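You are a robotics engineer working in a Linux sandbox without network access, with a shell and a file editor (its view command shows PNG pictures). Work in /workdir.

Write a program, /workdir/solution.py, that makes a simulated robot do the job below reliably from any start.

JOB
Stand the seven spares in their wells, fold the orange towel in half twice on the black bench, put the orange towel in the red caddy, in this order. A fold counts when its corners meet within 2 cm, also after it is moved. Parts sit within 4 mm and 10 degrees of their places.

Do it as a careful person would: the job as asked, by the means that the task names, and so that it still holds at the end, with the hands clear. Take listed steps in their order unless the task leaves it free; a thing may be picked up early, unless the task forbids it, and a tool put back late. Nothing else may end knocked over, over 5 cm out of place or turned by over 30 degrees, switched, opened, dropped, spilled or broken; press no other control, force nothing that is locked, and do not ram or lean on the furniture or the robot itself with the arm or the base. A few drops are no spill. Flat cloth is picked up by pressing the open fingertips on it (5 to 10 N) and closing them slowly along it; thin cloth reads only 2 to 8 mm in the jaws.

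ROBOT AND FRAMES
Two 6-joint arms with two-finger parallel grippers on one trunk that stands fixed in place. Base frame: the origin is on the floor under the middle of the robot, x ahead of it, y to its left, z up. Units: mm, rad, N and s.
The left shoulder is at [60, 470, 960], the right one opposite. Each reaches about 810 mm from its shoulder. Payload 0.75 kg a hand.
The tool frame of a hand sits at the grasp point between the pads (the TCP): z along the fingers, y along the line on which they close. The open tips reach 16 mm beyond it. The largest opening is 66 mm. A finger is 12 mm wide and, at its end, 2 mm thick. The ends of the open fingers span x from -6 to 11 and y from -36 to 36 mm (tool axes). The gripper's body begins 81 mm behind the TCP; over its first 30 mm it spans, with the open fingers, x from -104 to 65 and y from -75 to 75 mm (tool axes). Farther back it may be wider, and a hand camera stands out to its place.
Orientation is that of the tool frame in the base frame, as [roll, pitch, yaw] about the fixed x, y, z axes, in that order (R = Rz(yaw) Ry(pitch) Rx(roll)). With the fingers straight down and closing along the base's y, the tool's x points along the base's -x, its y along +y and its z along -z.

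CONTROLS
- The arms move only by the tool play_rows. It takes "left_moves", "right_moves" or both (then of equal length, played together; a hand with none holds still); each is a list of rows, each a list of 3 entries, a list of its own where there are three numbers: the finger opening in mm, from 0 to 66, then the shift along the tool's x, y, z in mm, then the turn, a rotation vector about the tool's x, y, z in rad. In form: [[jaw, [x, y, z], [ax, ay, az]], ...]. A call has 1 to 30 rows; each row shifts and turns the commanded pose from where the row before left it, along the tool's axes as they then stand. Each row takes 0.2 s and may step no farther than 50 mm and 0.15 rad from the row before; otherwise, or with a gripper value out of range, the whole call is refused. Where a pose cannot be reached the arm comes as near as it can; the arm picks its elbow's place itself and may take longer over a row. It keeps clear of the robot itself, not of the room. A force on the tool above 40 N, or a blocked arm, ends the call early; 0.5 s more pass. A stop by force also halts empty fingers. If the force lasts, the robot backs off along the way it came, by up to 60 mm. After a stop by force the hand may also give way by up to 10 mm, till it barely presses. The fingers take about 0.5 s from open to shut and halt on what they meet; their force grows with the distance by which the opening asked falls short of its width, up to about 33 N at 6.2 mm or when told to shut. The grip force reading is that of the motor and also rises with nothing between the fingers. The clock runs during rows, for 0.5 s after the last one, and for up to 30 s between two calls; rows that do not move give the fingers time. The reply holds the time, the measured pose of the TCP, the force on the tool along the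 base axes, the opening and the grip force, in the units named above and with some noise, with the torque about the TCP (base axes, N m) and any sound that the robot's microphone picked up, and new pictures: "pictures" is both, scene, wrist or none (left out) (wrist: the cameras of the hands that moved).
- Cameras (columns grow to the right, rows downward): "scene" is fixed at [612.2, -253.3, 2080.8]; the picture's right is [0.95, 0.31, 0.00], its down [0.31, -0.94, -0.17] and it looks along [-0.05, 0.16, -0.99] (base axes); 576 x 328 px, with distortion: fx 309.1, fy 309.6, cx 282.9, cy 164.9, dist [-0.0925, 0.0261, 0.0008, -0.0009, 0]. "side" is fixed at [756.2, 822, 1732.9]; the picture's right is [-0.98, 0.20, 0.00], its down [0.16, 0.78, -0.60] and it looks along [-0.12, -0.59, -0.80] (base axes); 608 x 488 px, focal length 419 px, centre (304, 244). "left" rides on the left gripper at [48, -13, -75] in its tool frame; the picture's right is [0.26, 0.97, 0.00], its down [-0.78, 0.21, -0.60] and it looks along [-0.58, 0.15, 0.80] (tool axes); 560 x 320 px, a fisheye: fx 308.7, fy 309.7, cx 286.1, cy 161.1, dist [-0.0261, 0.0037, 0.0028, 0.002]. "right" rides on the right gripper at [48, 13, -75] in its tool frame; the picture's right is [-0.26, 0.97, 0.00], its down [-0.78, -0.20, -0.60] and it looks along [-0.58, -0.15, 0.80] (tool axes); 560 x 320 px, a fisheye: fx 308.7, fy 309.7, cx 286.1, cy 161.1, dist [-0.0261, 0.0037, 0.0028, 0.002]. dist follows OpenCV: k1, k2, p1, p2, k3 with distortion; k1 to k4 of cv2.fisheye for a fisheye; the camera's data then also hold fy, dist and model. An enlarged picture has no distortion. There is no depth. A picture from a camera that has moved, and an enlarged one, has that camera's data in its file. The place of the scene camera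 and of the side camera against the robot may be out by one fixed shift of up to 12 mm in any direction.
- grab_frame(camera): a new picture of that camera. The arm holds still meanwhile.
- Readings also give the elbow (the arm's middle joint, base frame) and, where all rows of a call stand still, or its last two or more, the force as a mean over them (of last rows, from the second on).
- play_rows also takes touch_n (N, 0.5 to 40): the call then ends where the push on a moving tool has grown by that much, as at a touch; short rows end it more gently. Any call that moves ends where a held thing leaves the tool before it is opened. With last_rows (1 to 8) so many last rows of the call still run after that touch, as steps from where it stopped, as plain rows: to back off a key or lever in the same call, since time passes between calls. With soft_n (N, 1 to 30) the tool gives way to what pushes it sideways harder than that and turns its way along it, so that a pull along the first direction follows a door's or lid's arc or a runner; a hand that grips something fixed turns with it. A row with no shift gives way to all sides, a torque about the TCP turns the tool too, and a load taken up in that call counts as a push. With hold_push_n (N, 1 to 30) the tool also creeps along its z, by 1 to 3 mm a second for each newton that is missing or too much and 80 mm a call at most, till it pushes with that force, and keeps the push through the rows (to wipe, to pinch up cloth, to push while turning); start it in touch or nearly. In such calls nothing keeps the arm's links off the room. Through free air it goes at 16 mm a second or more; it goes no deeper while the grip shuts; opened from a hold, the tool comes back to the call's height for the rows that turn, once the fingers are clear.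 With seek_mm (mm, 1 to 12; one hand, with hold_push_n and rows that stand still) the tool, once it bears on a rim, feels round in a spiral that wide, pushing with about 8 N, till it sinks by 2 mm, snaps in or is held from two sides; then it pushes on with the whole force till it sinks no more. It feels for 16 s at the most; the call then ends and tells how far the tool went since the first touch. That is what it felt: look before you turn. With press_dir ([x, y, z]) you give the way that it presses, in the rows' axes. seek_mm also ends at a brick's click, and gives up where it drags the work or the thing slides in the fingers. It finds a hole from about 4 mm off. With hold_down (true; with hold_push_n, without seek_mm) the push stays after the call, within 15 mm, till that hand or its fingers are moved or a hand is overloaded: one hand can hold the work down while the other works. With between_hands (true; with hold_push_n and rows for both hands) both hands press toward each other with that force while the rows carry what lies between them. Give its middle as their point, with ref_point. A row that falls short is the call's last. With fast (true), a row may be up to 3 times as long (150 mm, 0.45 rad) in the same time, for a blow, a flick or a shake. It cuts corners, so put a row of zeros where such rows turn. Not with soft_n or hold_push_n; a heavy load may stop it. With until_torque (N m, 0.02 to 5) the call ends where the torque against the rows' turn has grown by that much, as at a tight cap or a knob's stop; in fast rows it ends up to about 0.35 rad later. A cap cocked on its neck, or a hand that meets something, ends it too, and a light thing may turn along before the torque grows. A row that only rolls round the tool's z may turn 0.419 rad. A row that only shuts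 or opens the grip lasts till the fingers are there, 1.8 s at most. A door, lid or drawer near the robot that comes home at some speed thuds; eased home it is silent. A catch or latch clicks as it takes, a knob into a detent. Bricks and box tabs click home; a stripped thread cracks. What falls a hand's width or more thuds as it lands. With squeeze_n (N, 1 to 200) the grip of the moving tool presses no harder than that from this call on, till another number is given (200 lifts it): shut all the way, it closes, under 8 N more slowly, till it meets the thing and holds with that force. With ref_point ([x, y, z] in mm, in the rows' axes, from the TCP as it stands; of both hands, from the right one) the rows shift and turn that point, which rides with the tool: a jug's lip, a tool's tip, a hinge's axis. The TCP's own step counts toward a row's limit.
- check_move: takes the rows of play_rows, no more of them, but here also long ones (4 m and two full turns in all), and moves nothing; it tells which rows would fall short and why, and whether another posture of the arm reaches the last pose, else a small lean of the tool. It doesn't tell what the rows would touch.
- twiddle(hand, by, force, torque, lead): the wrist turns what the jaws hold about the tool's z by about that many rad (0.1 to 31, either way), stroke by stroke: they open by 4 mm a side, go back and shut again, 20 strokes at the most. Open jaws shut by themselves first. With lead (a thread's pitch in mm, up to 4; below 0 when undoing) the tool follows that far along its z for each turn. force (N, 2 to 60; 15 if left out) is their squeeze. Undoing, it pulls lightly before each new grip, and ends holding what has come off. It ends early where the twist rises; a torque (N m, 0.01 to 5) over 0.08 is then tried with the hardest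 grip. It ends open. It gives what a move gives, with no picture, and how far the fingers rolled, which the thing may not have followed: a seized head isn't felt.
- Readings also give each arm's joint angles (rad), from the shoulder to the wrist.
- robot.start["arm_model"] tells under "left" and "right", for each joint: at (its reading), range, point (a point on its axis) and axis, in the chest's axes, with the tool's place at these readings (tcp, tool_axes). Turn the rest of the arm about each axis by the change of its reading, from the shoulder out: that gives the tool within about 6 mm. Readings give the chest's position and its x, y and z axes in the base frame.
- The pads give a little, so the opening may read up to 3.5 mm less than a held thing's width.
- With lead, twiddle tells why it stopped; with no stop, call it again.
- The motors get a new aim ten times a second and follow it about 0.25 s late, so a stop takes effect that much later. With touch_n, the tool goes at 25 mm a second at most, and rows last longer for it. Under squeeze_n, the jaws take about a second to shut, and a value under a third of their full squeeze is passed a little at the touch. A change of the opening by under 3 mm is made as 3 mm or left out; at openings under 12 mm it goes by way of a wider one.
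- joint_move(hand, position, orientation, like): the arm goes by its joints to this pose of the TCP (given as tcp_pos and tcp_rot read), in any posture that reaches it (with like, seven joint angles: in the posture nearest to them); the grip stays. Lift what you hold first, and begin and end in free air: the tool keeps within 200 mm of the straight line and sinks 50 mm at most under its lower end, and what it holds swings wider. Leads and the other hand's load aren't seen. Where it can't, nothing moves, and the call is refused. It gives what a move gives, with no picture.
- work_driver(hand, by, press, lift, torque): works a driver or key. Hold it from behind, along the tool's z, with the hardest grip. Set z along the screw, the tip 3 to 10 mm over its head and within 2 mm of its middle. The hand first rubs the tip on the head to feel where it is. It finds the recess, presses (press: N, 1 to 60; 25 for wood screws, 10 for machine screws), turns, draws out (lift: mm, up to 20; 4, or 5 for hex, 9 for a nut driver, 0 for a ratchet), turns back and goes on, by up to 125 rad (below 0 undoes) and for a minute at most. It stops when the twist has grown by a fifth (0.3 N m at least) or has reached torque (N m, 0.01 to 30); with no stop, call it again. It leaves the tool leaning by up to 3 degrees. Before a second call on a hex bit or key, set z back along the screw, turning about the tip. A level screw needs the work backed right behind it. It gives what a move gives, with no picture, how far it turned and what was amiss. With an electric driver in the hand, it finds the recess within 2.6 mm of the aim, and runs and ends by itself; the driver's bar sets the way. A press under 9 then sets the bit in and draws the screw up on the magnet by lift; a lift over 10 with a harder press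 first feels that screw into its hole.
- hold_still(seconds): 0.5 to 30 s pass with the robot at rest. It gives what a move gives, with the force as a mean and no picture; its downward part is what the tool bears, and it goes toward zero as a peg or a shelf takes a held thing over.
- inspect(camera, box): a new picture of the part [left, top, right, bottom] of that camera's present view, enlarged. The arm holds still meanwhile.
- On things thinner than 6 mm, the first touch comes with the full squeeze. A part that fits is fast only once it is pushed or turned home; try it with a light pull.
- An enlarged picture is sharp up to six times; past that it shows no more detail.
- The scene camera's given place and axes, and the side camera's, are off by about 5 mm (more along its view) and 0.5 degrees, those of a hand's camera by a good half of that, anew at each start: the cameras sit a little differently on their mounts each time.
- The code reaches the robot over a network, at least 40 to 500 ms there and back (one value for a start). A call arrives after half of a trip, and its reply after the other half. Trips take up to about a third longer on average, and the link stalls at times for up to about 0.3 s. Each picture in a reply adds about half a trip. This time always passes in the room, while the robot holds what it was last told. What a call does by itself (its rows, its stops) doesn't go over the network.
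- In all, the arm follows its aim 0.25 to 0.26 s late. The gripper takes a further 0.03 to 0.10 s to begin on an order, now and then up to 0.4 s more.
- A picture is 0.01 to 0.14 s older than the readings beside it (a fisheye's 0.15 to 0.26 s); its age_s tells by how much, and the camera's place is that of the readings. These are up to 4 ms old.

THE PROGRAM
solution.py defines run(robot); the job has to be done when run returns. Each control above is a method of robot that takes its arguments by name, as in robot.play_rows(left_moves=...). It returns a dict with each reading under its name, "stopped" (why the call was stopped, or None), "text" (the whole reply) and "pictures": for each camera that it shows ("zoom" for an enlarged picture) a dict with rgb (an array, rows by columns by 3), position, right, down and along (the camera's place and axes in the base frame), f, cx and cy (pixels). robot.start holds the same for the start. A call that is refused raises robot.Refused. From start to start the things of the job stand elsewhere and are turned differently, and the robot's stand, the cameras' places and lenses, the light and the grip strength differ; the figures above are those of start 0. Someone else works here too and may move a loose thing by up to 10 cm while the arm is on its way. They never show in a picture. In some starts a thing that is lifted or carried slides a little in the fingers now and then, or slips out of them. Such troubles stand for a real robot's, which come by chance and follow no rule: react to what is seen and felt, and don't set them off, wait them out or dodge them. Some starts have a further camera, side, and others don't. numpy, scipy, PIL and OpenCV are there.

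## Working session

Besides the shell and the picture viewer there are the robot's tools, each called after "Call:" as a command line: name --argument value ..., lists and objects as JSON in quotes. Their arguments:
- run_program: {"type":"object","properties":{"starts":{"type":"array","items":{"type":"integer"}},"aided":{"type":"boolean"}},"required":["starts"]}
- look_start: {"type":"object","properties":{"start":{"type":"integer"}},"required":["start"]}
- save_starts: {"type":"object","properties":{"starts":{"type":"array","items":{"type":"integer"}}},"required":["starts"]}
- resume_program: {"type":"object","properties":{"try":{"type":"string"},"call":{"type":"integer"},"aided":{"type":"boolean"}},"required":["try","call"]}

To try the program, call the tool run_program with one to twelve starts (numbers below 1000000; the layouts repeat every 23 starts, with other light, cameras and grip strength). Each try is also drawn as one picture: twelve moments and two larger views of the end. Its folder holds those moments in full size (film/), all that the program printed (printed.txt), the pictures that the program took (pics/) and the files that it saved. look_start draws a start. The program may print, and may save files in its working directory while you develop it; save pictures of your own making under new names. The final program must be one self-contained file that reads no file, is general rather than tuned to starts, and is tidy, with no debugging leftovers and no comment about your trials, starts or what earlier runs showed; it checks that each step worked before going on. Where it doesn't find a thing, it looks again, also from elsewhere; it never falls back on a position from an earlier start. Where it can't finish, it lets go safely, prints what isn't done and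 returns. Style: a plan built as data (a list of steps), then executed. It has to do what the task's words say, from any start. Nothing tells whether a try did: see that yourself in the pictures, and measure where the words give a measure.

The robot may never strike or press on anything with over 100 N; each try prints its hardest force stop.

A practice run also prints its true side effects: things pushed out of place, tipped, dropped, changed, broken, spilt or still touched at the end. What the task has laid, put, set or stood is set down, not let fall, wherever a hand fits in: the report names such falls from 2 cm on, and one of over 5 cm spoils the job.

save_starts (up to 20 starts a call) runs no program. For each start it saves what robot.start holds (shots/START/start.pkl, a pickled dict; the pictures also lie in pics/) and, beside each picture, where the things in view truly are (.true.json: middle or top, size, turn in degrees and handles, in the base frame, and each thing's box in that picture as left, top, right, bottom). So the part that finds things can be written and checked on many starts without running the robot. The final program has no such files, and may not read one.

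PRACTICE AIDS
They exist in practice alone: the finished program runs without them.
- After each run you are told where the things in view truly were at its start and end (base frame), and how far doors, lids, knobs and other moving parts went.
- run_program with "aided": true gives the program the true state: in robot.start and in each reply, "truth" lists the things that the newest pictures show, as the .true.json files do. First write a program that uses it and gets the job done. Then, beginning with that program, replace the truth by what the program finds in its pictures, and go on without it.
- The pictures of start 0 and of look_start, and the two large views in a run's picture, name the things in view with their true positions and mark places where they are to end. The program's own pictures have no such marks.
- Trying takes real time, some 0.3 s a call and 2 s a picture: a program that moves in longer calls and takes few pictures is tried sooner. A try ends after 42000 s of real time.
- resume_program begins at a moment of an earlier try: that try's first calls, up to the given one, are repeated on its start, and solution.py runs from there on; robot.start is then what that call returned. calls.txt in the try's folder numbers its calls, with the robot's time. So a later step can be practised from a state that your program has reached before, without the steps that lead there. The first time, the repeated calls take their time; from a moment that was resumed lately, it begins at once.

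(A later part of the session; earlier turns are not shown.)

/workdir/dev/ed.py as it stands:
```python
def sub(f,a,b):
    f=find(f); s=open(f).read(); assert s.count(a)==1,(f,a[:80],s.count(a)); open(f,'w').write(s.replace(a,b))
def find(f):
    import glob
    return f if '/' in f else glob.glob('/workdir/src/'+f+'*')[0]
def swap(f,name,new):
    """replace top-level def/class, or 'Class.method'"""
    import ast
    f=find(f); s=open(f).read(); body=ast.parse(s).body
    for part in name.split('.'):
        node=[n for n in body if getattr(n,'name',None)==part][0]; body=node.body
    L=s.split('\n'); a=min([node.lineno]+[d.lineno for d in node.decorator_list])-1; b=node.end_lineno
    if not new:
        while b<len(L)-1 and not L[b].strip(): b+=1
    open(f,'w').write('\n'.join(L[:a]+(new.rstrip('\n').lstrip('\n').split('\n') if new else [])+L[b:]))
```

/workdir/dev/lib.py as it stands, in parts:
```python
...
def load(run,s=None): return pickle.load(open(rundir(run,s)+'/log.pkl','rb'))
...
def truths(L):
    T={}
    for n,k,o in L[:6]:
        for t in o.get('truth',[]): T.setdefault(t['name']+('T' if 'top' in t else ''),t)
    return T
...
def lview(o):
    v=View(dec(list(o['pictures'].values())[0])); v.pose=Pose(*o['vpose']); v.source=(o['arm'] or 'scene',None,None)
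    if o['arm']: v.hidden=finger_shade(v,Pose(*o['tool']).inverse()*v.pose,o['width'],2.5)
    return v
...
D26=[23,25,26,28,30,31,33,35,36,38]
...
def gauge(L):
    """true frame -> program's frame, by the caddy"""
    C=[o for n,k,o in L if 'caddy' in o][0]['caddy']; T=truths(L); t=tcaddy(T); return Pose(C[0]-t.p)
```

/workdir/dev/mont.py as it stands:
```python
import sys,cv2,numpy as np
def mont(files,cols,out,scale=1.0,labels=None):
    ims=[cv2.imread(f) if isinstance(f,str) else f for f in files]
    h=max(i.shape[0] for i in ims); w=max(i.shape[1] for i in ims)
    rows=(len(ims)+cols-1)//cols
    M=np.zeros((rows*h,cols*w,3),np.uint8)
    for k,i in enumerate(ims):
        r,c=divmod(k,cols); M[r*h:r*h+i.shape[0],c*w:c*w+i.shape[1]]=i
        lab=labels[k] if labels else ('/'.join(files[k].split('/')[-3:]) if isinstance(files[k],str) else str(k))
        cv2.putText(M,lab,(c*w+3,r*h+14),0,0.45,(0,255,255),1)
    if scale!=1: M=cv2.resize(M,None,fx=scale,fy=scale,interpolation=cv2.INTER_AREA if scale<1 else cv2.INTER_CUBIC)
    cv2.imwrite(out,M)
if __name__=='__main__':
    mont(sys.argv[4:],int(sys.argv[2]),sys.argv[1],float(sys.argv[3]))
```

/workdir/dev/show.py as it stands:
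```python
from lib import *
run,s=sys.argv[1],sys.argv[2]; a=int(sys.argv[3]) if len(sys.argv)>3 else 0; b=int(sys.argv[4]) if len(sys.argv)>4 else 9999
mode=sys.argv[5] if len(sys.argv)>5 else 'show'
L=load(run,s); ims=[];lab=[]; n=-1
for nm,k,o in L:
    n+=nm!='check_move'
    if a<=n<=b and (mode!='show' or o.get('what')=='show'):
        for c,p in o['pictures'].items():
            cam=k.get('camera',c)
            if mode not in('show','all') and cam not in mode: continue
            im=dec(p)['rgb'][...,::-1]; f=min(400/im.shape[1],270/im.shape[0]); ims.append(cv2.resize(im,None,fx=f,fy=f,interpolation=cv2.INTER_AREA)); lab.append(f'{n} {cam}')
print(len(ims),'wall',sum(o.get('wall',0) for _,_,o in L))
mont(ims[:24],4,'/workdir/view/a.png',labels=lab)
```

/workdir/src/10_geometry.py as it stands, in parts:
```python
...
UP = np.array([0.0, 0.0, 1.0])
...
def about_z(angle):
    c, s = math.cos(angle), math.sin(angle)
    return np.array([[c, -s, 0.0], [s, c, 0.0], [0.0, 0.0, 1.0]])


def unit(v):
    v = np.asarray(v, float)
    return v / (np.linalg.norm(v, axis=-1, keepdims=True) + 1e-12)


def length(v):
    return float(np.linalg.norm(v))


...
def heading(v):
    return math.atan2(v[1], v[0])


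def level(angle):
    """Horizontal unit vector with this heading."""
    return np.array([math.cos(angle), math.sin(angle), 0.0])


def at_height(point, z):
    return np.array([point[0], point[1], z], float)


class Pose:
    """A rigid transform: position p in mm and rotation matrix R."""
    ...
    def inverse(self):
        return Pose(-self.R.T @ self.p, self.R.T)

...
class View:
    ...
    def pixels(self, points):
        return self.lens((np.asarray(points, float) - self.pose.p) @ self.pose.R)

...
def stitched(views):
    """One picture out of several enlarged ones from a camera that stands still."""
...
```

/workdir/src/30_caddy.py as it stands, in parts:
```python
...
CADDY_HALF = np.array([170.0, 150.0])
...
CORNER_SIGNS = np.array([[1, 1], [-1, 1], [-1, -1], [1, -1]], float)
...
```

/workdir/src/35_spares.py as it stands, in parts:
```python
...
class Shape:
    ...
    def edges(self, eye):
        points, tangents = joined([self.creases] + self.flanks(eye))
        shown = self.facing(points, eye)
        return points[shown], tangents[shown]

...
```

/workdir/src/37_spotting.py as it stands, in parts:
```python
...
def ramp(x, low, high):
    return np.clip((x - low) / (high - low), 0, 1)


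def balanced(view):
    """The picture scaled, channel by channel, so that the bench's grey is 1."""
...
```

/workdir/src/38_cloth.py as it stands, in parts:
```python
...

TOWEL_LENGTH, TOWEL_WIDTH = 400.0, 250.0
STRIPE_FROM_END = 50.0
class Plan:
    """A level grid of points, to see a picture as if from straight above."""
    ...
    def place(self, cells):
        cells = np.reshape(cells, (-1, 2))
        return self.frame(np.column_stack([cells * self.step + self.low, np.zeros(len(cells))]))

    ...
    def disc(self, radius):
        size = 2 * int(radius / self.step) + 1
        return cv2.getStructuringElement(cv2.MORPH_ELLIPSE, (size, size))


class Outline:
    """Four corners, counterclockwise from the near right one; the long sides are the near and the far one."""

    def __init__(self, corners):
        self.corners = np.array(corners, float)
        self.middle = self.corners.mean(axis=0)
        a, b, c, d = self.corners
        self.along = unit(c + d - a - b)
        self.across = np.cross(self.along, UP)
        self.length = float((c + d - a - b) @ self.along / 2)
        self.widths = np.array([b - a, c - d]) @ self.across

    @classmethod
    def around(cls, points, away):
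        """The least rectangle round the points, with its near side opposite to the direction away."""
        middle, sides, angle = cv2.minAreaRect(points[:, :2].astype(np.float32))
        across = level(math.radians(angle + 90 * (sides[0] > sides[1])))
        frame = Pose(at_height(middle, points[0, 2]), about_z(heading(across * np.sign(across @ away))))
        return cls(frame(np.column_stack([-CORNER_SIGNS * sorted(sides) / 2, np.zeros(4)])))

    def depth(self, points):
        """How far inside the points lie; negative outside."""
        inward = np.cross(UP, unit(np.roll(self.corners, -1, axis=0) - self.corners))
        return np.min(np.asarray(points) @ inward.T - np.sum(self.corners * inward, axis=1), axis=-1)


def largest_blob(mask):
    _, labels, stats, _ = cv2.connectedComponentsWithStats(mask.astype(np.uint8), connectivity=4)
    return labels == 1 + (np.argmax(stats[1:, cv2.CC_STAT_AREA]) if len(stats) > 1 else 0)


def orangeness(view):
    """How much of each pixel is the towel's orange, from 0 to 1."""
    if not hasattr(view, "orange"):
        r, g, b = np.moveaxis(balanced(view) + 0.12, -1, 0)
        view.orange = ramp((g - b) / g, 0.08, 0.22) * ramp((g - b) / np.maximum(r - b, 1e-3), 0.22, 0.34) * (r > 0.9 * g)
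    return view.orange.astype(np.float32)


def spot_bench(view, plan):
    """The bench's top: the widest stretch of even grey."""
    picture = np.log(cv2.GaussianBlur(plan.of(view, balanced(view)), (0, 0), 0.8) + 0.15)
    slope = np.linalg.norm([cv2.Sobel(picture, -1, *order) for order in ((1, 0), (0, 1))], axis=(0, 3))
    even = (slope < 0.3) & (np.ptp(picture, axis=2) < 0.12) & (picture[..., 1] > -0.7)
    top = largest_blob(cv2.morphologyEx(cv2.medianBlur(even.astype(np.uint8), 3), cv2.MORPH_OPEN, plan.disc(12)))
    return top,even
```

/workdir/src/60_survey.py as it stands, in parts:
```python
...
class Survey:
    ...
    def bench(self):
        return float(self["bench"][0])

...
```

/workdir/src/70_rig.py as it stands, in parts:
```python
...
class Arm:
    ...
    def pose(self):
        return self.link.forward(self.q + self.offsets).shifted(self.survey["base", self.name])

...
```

View /workdir/view/a.png

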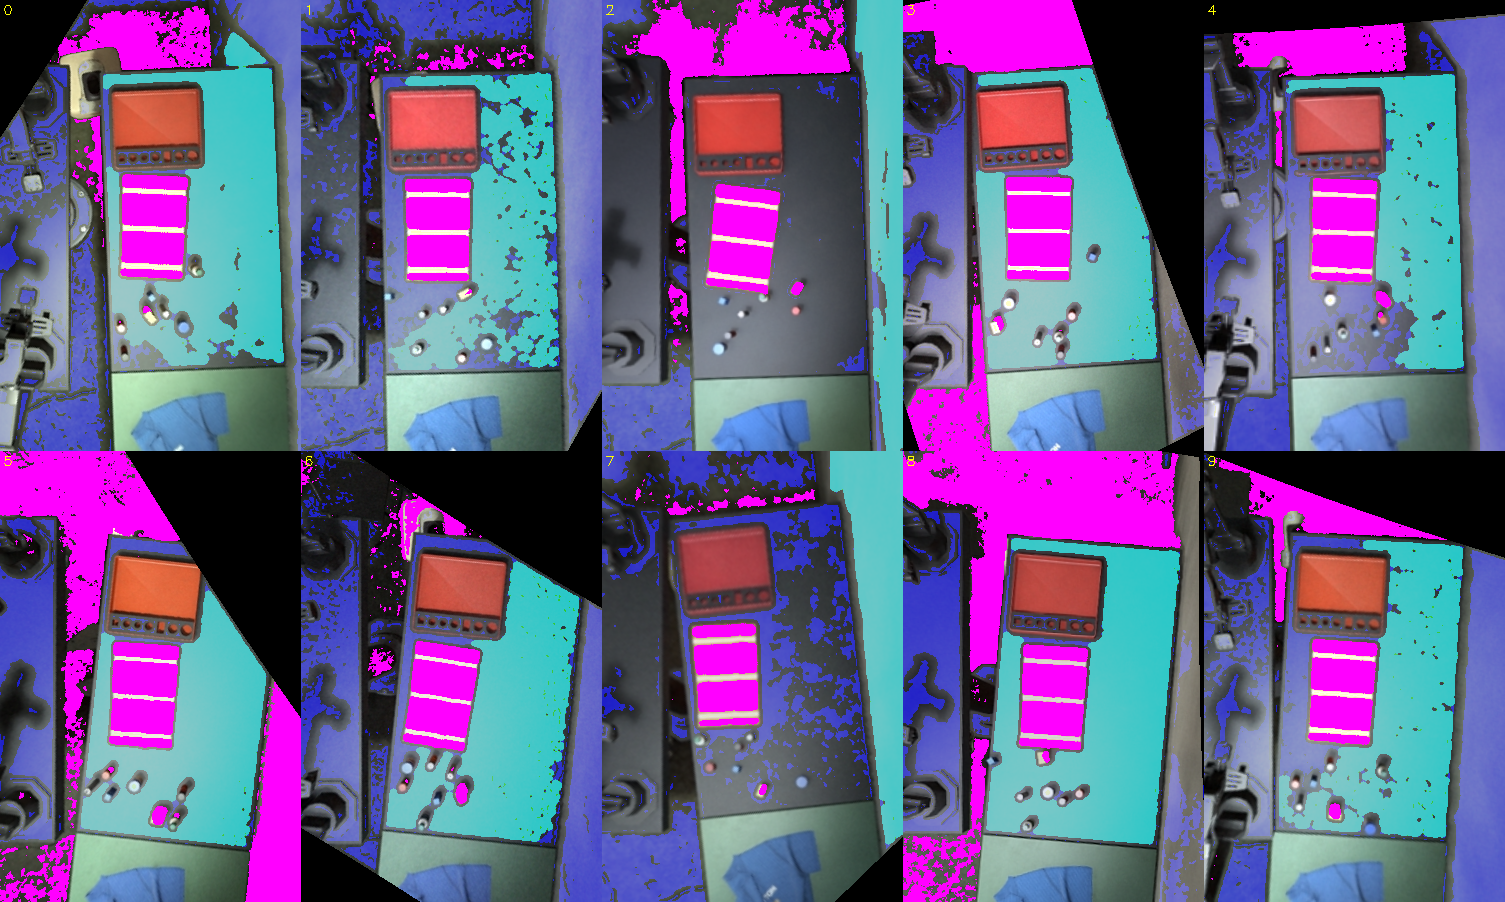

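```bash
cd /workdir/dev && python3 - <<'E'
from ed import *
swap('38','spot_bench','''
def spot_bench(view, caddy):
    """The bench's top: the rectangle of its size, with the caddy on it, whose sides lie best on edges."""
    light = np.log(view.rgb.mean(axis=2, dtype=np.float32) + 20)
    best = (-np.inf, None)
    for angle in np.radians(np.arange(-25, 25.1, 0.5)):
        plan = Plan(caddy * Pose(R=about_z(angle)), BENCH_SIZE - CADDY_HALF, 5.0)
        picture, total, middle = plan.of(view, light), 0, []
        for flat, size, low in zip((picture, picture.T), BENCH_SIZE, plan.low):
            steps = np.clip((flat[:, 2:] - flat[:, :-2]) * (flat[:, 2:] * flat[:, :-2] > 0), -0.2, 0.2).sum(axis=0)
            span = int(size / plan.step)
            score = steps[:-span] - 0.5 * ndimage.minimum_filter1d(steps, 7)[span:]
            total += score.max()
            middle.append(low + (np.argmax(score) + 1) * plan.step + size / 2)
        best = max(best, (total, plan.frame * Pose([*middle, 0])), key=lambda b: b[0])
    return Outline.rectangle(best[1], BENCH_SIZE)


def cloth_side(view, start, end, thickness, reach):
    """The towel's border near the line from start to end, with the cloth to its left: its two ends, or None."""
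    along, middle = unit(end - start), (start + end) / 2
    outward = np.cross(along, UP)
    height = thickness if (view.pose.p - middle) @ outward < 0 else min(thickness / 3, 5)
    plan = Plan(Pose(middle + UP * height, about_z(heading(outward))), (reach + 4, length(end - start) / 2), 0.5)
    orange = cv2.blur(plan.of(view, 2 * orangeness(view) - 1), (1, 5))[::4]
    sums = np.cumsum(orange, axis=1)
    step = (2 * sums[:, 8:-8] - sums[:, :-16] - sums[:, 16:]) / 16
    clear = step.max(axis=1) > 0.62
    stations, offsets = np.linspace(0, 1, len(step))[clear], np.argmax(step, axis=1)[clear] * 0.5 - reach
    if clear.mean() < 0.25:
        return None
    line = np.array([0, np.median(offsets)])
    for width in (8, 4, 2, 2):
        line = np.polyfit(stations, offsets, 1, w=1 / (1 + ((offsets - np.polyval(line, stations)) / width) ** 2))
    return start + outward * line[1], end + outward * line.sum()


def crossing(first, second):
    (a, b), (c, d) = first, second
    return a + (b - a) * np.cross(c - a, d - c)[2] / np.cross(b - a, d - c)[2]


def spot_towel(view, bench):
    """The outline of the towel, open or folded, in an overview; None if there is none."""
    plan = Plan(Pose(bench.middle + 5 * UP, about_z(heading(bench.across))), BENCH_SIZE / 2 + 20, 2.0)
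    orange = plan.of(view, orangeness(view) * (balanced(view)[..., 0] > 1.15)) > 0.5
    solid = cv2.morphologyEx(cv2.medianBlur(orange.astype(np.uint8), 5), cv2.MORPH_CLOSE, plan.disc(16))
    body = largest_blob(cv2.morphologyEx(solid, cv2.MORPH_OPEN, plan.disc(40)))
    if not solid[body].all():
        return None
    rough = Outline.around(plan.place(np.argwhere(body)[:, ::-1]) - 5 * UP, bench.across + 0.3 * bench.along)
    outline = rough
    for reach in (45, 12):
        sides = [(a + 10 * unit(b - a), b - 10 * unit(b - a)) for a, b in outline.sides()]
        sides = [cloth_side(view, *side, 4e5 / (rough.length * rough.widths[0]), reach) or side for side in sides]
        outline = Outline([crossing(sides[i - 1], sides[i]) for i in range(4)])
    inside = outline.depth(plan.points)
    cloth = largest_blob(solid)
    outline.misfit = float(np.sum(cloth & (inside < -6)) + np.sum(~cloth & (inside > 6))) * plan.step ** 2
    return outline


def roughness(view, towel, points):
    """How much the shading tells of wrinkles round these points of the open towel."""
    plan = Plan(Pose(towel.middle + 4 * UP, about_z(heading(towel.across))), (150, 225), 2.0)
    plain = cv2.erode((plan.of(view, orangeness(view)) > 0.9).astype(np.float32), plan.disc(6))
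    light = plan.of(view, np.log(view.rgb[..., :2].mean(axis=2, dtype=np.float32) + 10))
    fine, broad = (cv2.GaussianBlur(light * plain, (0, 0), blur) / (cv2.GaussianBlur(plain, (0, 0), blur) + 1e-6)
                   for blur in (2, 7))
    shade = cv2.GaussianBlur(np.abs(fine - broad) * plain, (0, 0), 3)
    return plan.at(cv2.GaussianBlur(cv2.dilate(shade, plan.disc(24)), (0, 0), 4), points) / np.percentile(shade, 99.5)
''')
swap('38','Outline.around','''
    @classmethod
    def rectangle(cls, frame, size):
        return cls(frame(np.column_stack([-CORNER_SIGNS * size / 2, np.zeros(4)])))

    @classmethod
    def around(cls, points, away):
        """The least rectangle round the points, with its near side opposite to the direction away."""
        middle, sides, angle = cv2.minAreaRect(points[:, :2].astype(np.float32))
        across = level(math.radians(angle + 90 * (sides[0] > sides[1])))
        frame = Pose(at_height(middle, points[0, 2]), about_z(heading(across * np.sign(across @ away))))
        return cls.rectangle(frame, sorted(sides))

    def sides(self):
        return zip(self.corners, np.roll(self.corners, -1, axis=0))
''')
swap('38','orangeness','''
def orangeness(view):
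    """How much of each pixel is the towel's orange, from 0 to 1."""
    if not hasattr(view, "orange"):
        r, g, b = np.moveaxis(balanced(view) + 0.12, -1, 0)
        hue = (g - b) / np.maximum(r - b, 1e-3)
        glaring = view.rgb[..., 0] > 235
        view.orange = ramp((g - b) / g, 0.06, 0.2) * ramp(hue, 0.22, 0.34) * np.maximum(ramp(hue, 0.9, 0.75), glaring)
    return view.orange
''')
sub('38','TOWEL_LENGTH,','BENCH_SIZE = np.array([680.0, 1180.0])\nTOWEL_LENGTH,')
E
cat > t16.py <<'E'
from lib import *
import time
ims=[]; ims2=[]
for s in D26:
    L=load(26,s); G=gauge(L); o=[o for n,k,o in L if o.get('what')=='wide'][0]; v=lview(o); C=Pose(*o['caddy']); t0=time.time()
    B=spot_bench(v,C*Pose([30,20,0],about_z(.1))); t1=time.time()
    v=stitched([lview(o) for n,k,o in L if o.get('what')=='tile' and o['phase']==0]); t=spot_towel(v,B); c=G(truths(L)['orange towel']['own_corners'])
    print(s,C.inverse()(B.middle)[:2],round(heading(C.R.T@B.across),3),'%.1f %.1f'%(t1-t0,time.time()-t1),(t.corners-c)[:,:2].round().astype(int).tolist(),t.misfit)
    pl=Plan(Pose(t.middle,about_z(heading(t.across))),(150,225),1.5); im=pl.of(v,v.rgb)[...,::-1].copy()
    r=np.array([roughness(v,t,pl.points[i:i+100].reshape(-1,3)) for i in(0,100,200)]).reshape(300,-1); im=im[:300]; im[r<.3,0]=200; im[r>.6,1]=60; ims.append(im)
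    x=balanced(v)+.12; px=v.pixels(C([[0,-50,4]])).astype(int)[0]; r,g,b=x[px[1]-5:px[1]+5,px[0]-5:px[0]+5].mean((0,1)); px=v.pixels(t.middle+[0,60,0]).astype(int); R,Gg,Bb=x[px[1]-5:px[1]+5,px[0]-5:px[0]+5].mean((0,1)); print('   hue caddy %.2f towel %.2f'%((g-b)/(r-b),(Gg-Bb)/(R-Bb)))
mont(ims,5,'/workdir/view/a.png')
E
python3 t16.py
```

```text
23 [123.66 355.38] 0.004 0.6 0.4 [[-2, -3], [0, -3], [-2, 2], [4, 3]] 52.0
   hue caddy 0.13 towel 0.66
25 [121.56 349.57] -0.005 0.5 0.4 [[-2, -2], [0, -3], [-3, 1], [4, 1]] 28.0
   hue caddy 0.01 towel 0.54
26 [126.56 349.55] -0.005 0.5 0.3 [[-3, -3], [1, -4], [-2, 2], [4, 2]] 32.0
   hue caddy 0.07 towel 0.53
28 [130.79 351.31] 0.013 0.6 0.3 [[-1, -2], [2, -4], [1, 2], [8, 1]] 40.0
   hue caddy 0.04 towel 0.74
30 [128.68 350.4 ] 0.004 0.6 0.3 [[-1, -3], [2, -3], [1, 1], [8, 3]] 12.0
   hue caddy 0.07 towel 0.51
31 [128.66 355.4 ] 0.004 0.6 0.3 [[-2, -4], [0, -2], [-5, 2], [2, 2]] 64.0
   hue caddy 0.22 towel 0.60
33 [121.58 354.57] -0.005 0.6 0.3 [[-1, -2], [1, -2], [0, 1], [6, 3]] 24.0
   hue caddy 0.12 towel 0.56
35 [121.56 349.57] -0.005 0.5 0.3 [[-2, -2], [-1, -3], [-2, 1], [6, 2]] 64.0
   hue caddy -0.04 towel 0.46
36 [126.56 349.55] -0.005 0.6 0.3 [[-2, -2], [0, -3], [-2, 1], [5, 2]] 700.0
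   hue caddy 0.08 towel 0.46
38 [131.58 354.52] -0.005 0.6 0.3 [[-1, -2], [2, -4], [1, 2], [8, 2]] 4.0
   hue caddy 0.18 towel 0.56
```

View /workdir/view/a.png

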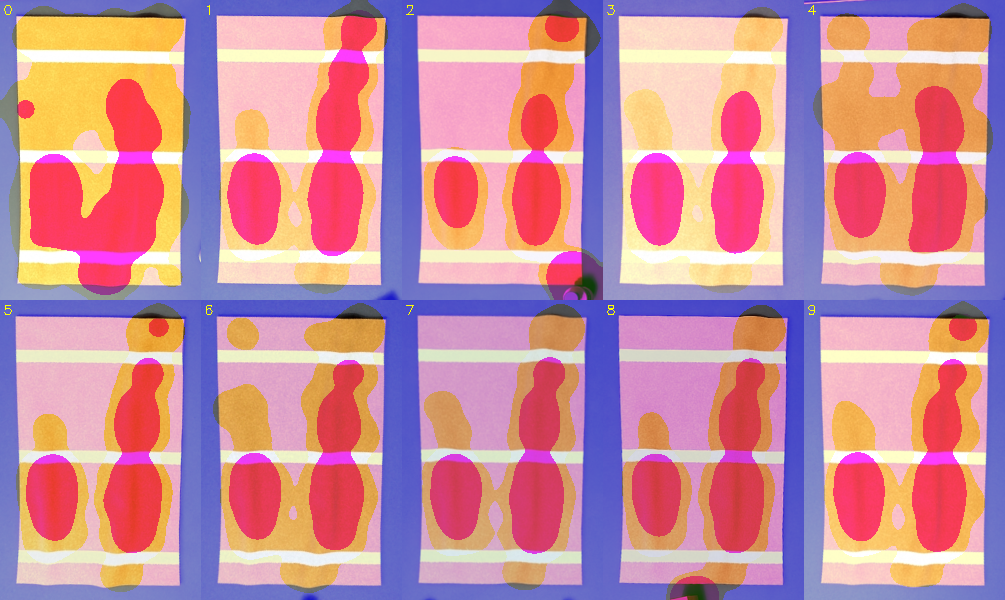

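```bash
cd /workdir && ls -la . src dev && wc -l src/*.py dev/x_base.py dev/x_towel.py && cat mk.sh n.sh
```

```text
.:
total 112
drwxr-xr-x 10 agent agent  4096 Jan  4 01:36 .
drwxr-xr-x 22 root  root   4096 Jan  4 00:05 ..
drwxr-xr-x  2 agent agent  4096 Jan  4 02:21 __pycache__
drwxr-xr-x  2 agent agent  4096 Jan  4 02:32 dev
-rwxr-xr-x  1 agent agent   108 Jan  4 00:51 mk.sh
-rwxr-xr-x  1 agent agent   252 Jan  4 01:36 n.sh
drwxr-xr-x  2 agent agent  4096 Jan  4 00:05 pics
drwxr-xr-x 42 agent agent  4096 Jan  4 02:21 runs
drwxr-xr-x 42 agent agent  4096 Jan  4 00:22 shots
-rw-r--r--  1 agent agent 65449 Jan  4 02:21 solution.py
drwxr-xr-x  2 agent agent  4096 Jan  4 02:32 src
drwxr-xr-x  3 agent agent  4096 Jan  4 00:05 start0
drwxr-xr-x  2 agent agent  4096 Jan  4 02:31 view

dev:
total 464
drwxr-xr-x  2 agent agent   4096 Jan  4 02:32 .
drwxr-xr-x 10 agent agent   4096 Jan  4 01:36 ..
-rw-r--r--  1 agent agent 117557 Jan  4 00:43 cal.pkl
-rw-r--r--  1 agent agent  24422 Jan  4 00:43 cal2.pkl
-rw-r--r--  1 agent agent 166357 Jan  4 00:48 cal3.pkl
-rw-r--r--  1 agent agent   1113 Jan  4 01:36 dry.py
-rw-r--r--  1 agent agent    763 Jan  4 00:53 ed.py
-rw-r--r--  1 agent agent    724 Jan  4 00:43 kin0.py
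-rw-r--r--  1 agent agent   2566 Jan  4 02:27 lib.py
-rw-r--r--  1 agent agent    800 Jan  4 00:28 mont.py
-rw-r--r--  1 agent agent    760 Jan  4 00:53 show.py
-rw-r--r--  1 agent agent    678 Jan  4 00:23 sum.py
-rw-r--r--  1 agent agent    903 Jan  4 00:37 t1.py
-rw-r--r--  1 agent agent   1078 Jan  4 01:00 t10.py
-rw-r--r--  1 agent agent   1397 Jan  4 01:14 t11.py
-rw-r--r--  1 agent agent   1759 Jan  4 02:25 t12.py
-rw-r--r--  1 agent agent    642 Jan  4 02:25 t13.py
-rw-r--r--  1 agent agent   1123 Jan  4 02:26 t14.py
-rw-r--r--  1 agent agent   1305 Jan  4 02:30 t15.py
-rw-r--r--  1 agent agent   1159 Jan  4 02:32 t16.py
-rw-r--r--  1 agent agent    592 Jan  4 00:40 t2.py
-rw-r--r--  1 agent agent    347 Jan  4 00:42 t3.py
-rw-r--r--  1 agent agent   1991 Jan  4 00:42 t4.py
-rw-r--r--  1 agent agent   1391 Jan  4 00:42 t5.py
-rw-r--r--  1 agent agent   1727 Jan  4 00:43 t6.py
-rw-r--r--  1 agent agent   1643 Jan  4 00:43 t7.py
-rw-r--r--  1 agent agent   1696 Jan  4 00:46 t7b.py
-rw-r--r--  1 agent agent   1624 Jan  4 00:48 t8.py
-rw-r--r--  1 agent agent    909 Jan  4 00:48 t9.py
-rw-r--r--  1 agent agent   1906 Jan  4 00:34 x1.py
-rw-r--r--  1 agent agent   1847 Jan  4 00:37 x2.py
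-rw-r--r--  1 agent agent   1168 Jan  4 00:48 x3.py
-rw-r--r--  1 agent agent    670 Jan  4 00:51 x4.py
-rw-r--r--  1 agent agent   1226 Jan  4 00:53 x5.py
-rw-r--r--  1 agent agent    745 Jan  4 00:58 x6.py
-rw-r--r--  1 agent agent   1404 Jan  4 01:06 x7.py
-rw-r--r--  1 agent agent    665 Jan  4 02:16 x8.py
-rw-r--r--  1 agent agent   1861 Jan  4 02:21 x9.py
-rw-r--r--  1 agent agent   4186 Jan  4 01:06 x_base.py
-rw-r--r--  1 agent agent   9103 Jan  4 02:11 x_towel.py

src:
total 108
drwxr-xr-x  2 agent agent  4096 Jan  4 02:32 .
drwxr-xr-x 10 agent agent  4096 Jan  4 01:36 ..
-rw-r--r--  1 agent agent   244 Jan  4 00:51 00_head.py
-rw-r--r--  1 agent agent  5961 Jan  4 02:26 10_geometry.py
-rw-r--r--  1 agent agent  6837 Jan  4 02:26 20_edges.py
-rw-r--r--  1 agent agent  4967 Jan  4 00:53 30_caddy.py
-rw-r--r--  1 agent agent  6777 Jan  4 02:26 35_spares.py
-rw-r--r--  1 agent agent  7071 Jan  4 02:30 37_spotting.py
-rw-r--r--  1 agent agent  7434 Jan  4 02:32 38_cloth.py
-rw-r--r--  1 agent agent  2244 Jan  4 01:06 40_fingers.py
-rw-r--r--  1 agent agent  3184 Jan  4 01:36 50_kinematics.py
-rw-r--r--  1 agent agent  5482 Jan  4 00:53 60_survey.py
-rw-r--r--  1 agent agent 11864 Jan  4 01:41 70_rig.py
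-rw-r--r--  1 agent agent  4594 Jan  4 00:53 80_scene.py
-rw-r--r--  1 agent agent  9033 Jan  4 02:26 85_handling.py
   11 src/00_head.py
  157 src/10_geometry.py
  144 src/20_edges.py
  104 src/30_caddy.py
  137 src/35_spares.py
  132 src/37_spotting.py
  151 src/38_cloth.py
   43 src/40_fingers.py
   62 src/50_kinematics.py
  126 src/60_survey.py
  251 src/70_rig.py
  104 src/80_scene.py
  183 src/85_handling.py
   78 dev/x_base.py
  127 dev/x_towel.py
 1810 total
#!/bin/bash
cd /workdir; cat src/*.py dev/x_base.py dev/$1 > solution.py; python3 -m py_compile solution.py
#!/bin/bash
d=$(ls -d /workdir/runs/${1:-}* | tail -1); echo $d; sed 's/  */ /g' $d/notes.txt | cut -c1-${2:-170}; tail -3 $d/printed.txt | cut -c1-200
rm -f /workdir/view/a.png; b=$(basename $d); cd /workdir/dev; python3 show.py ${b%%_*} ${b##*start}
```

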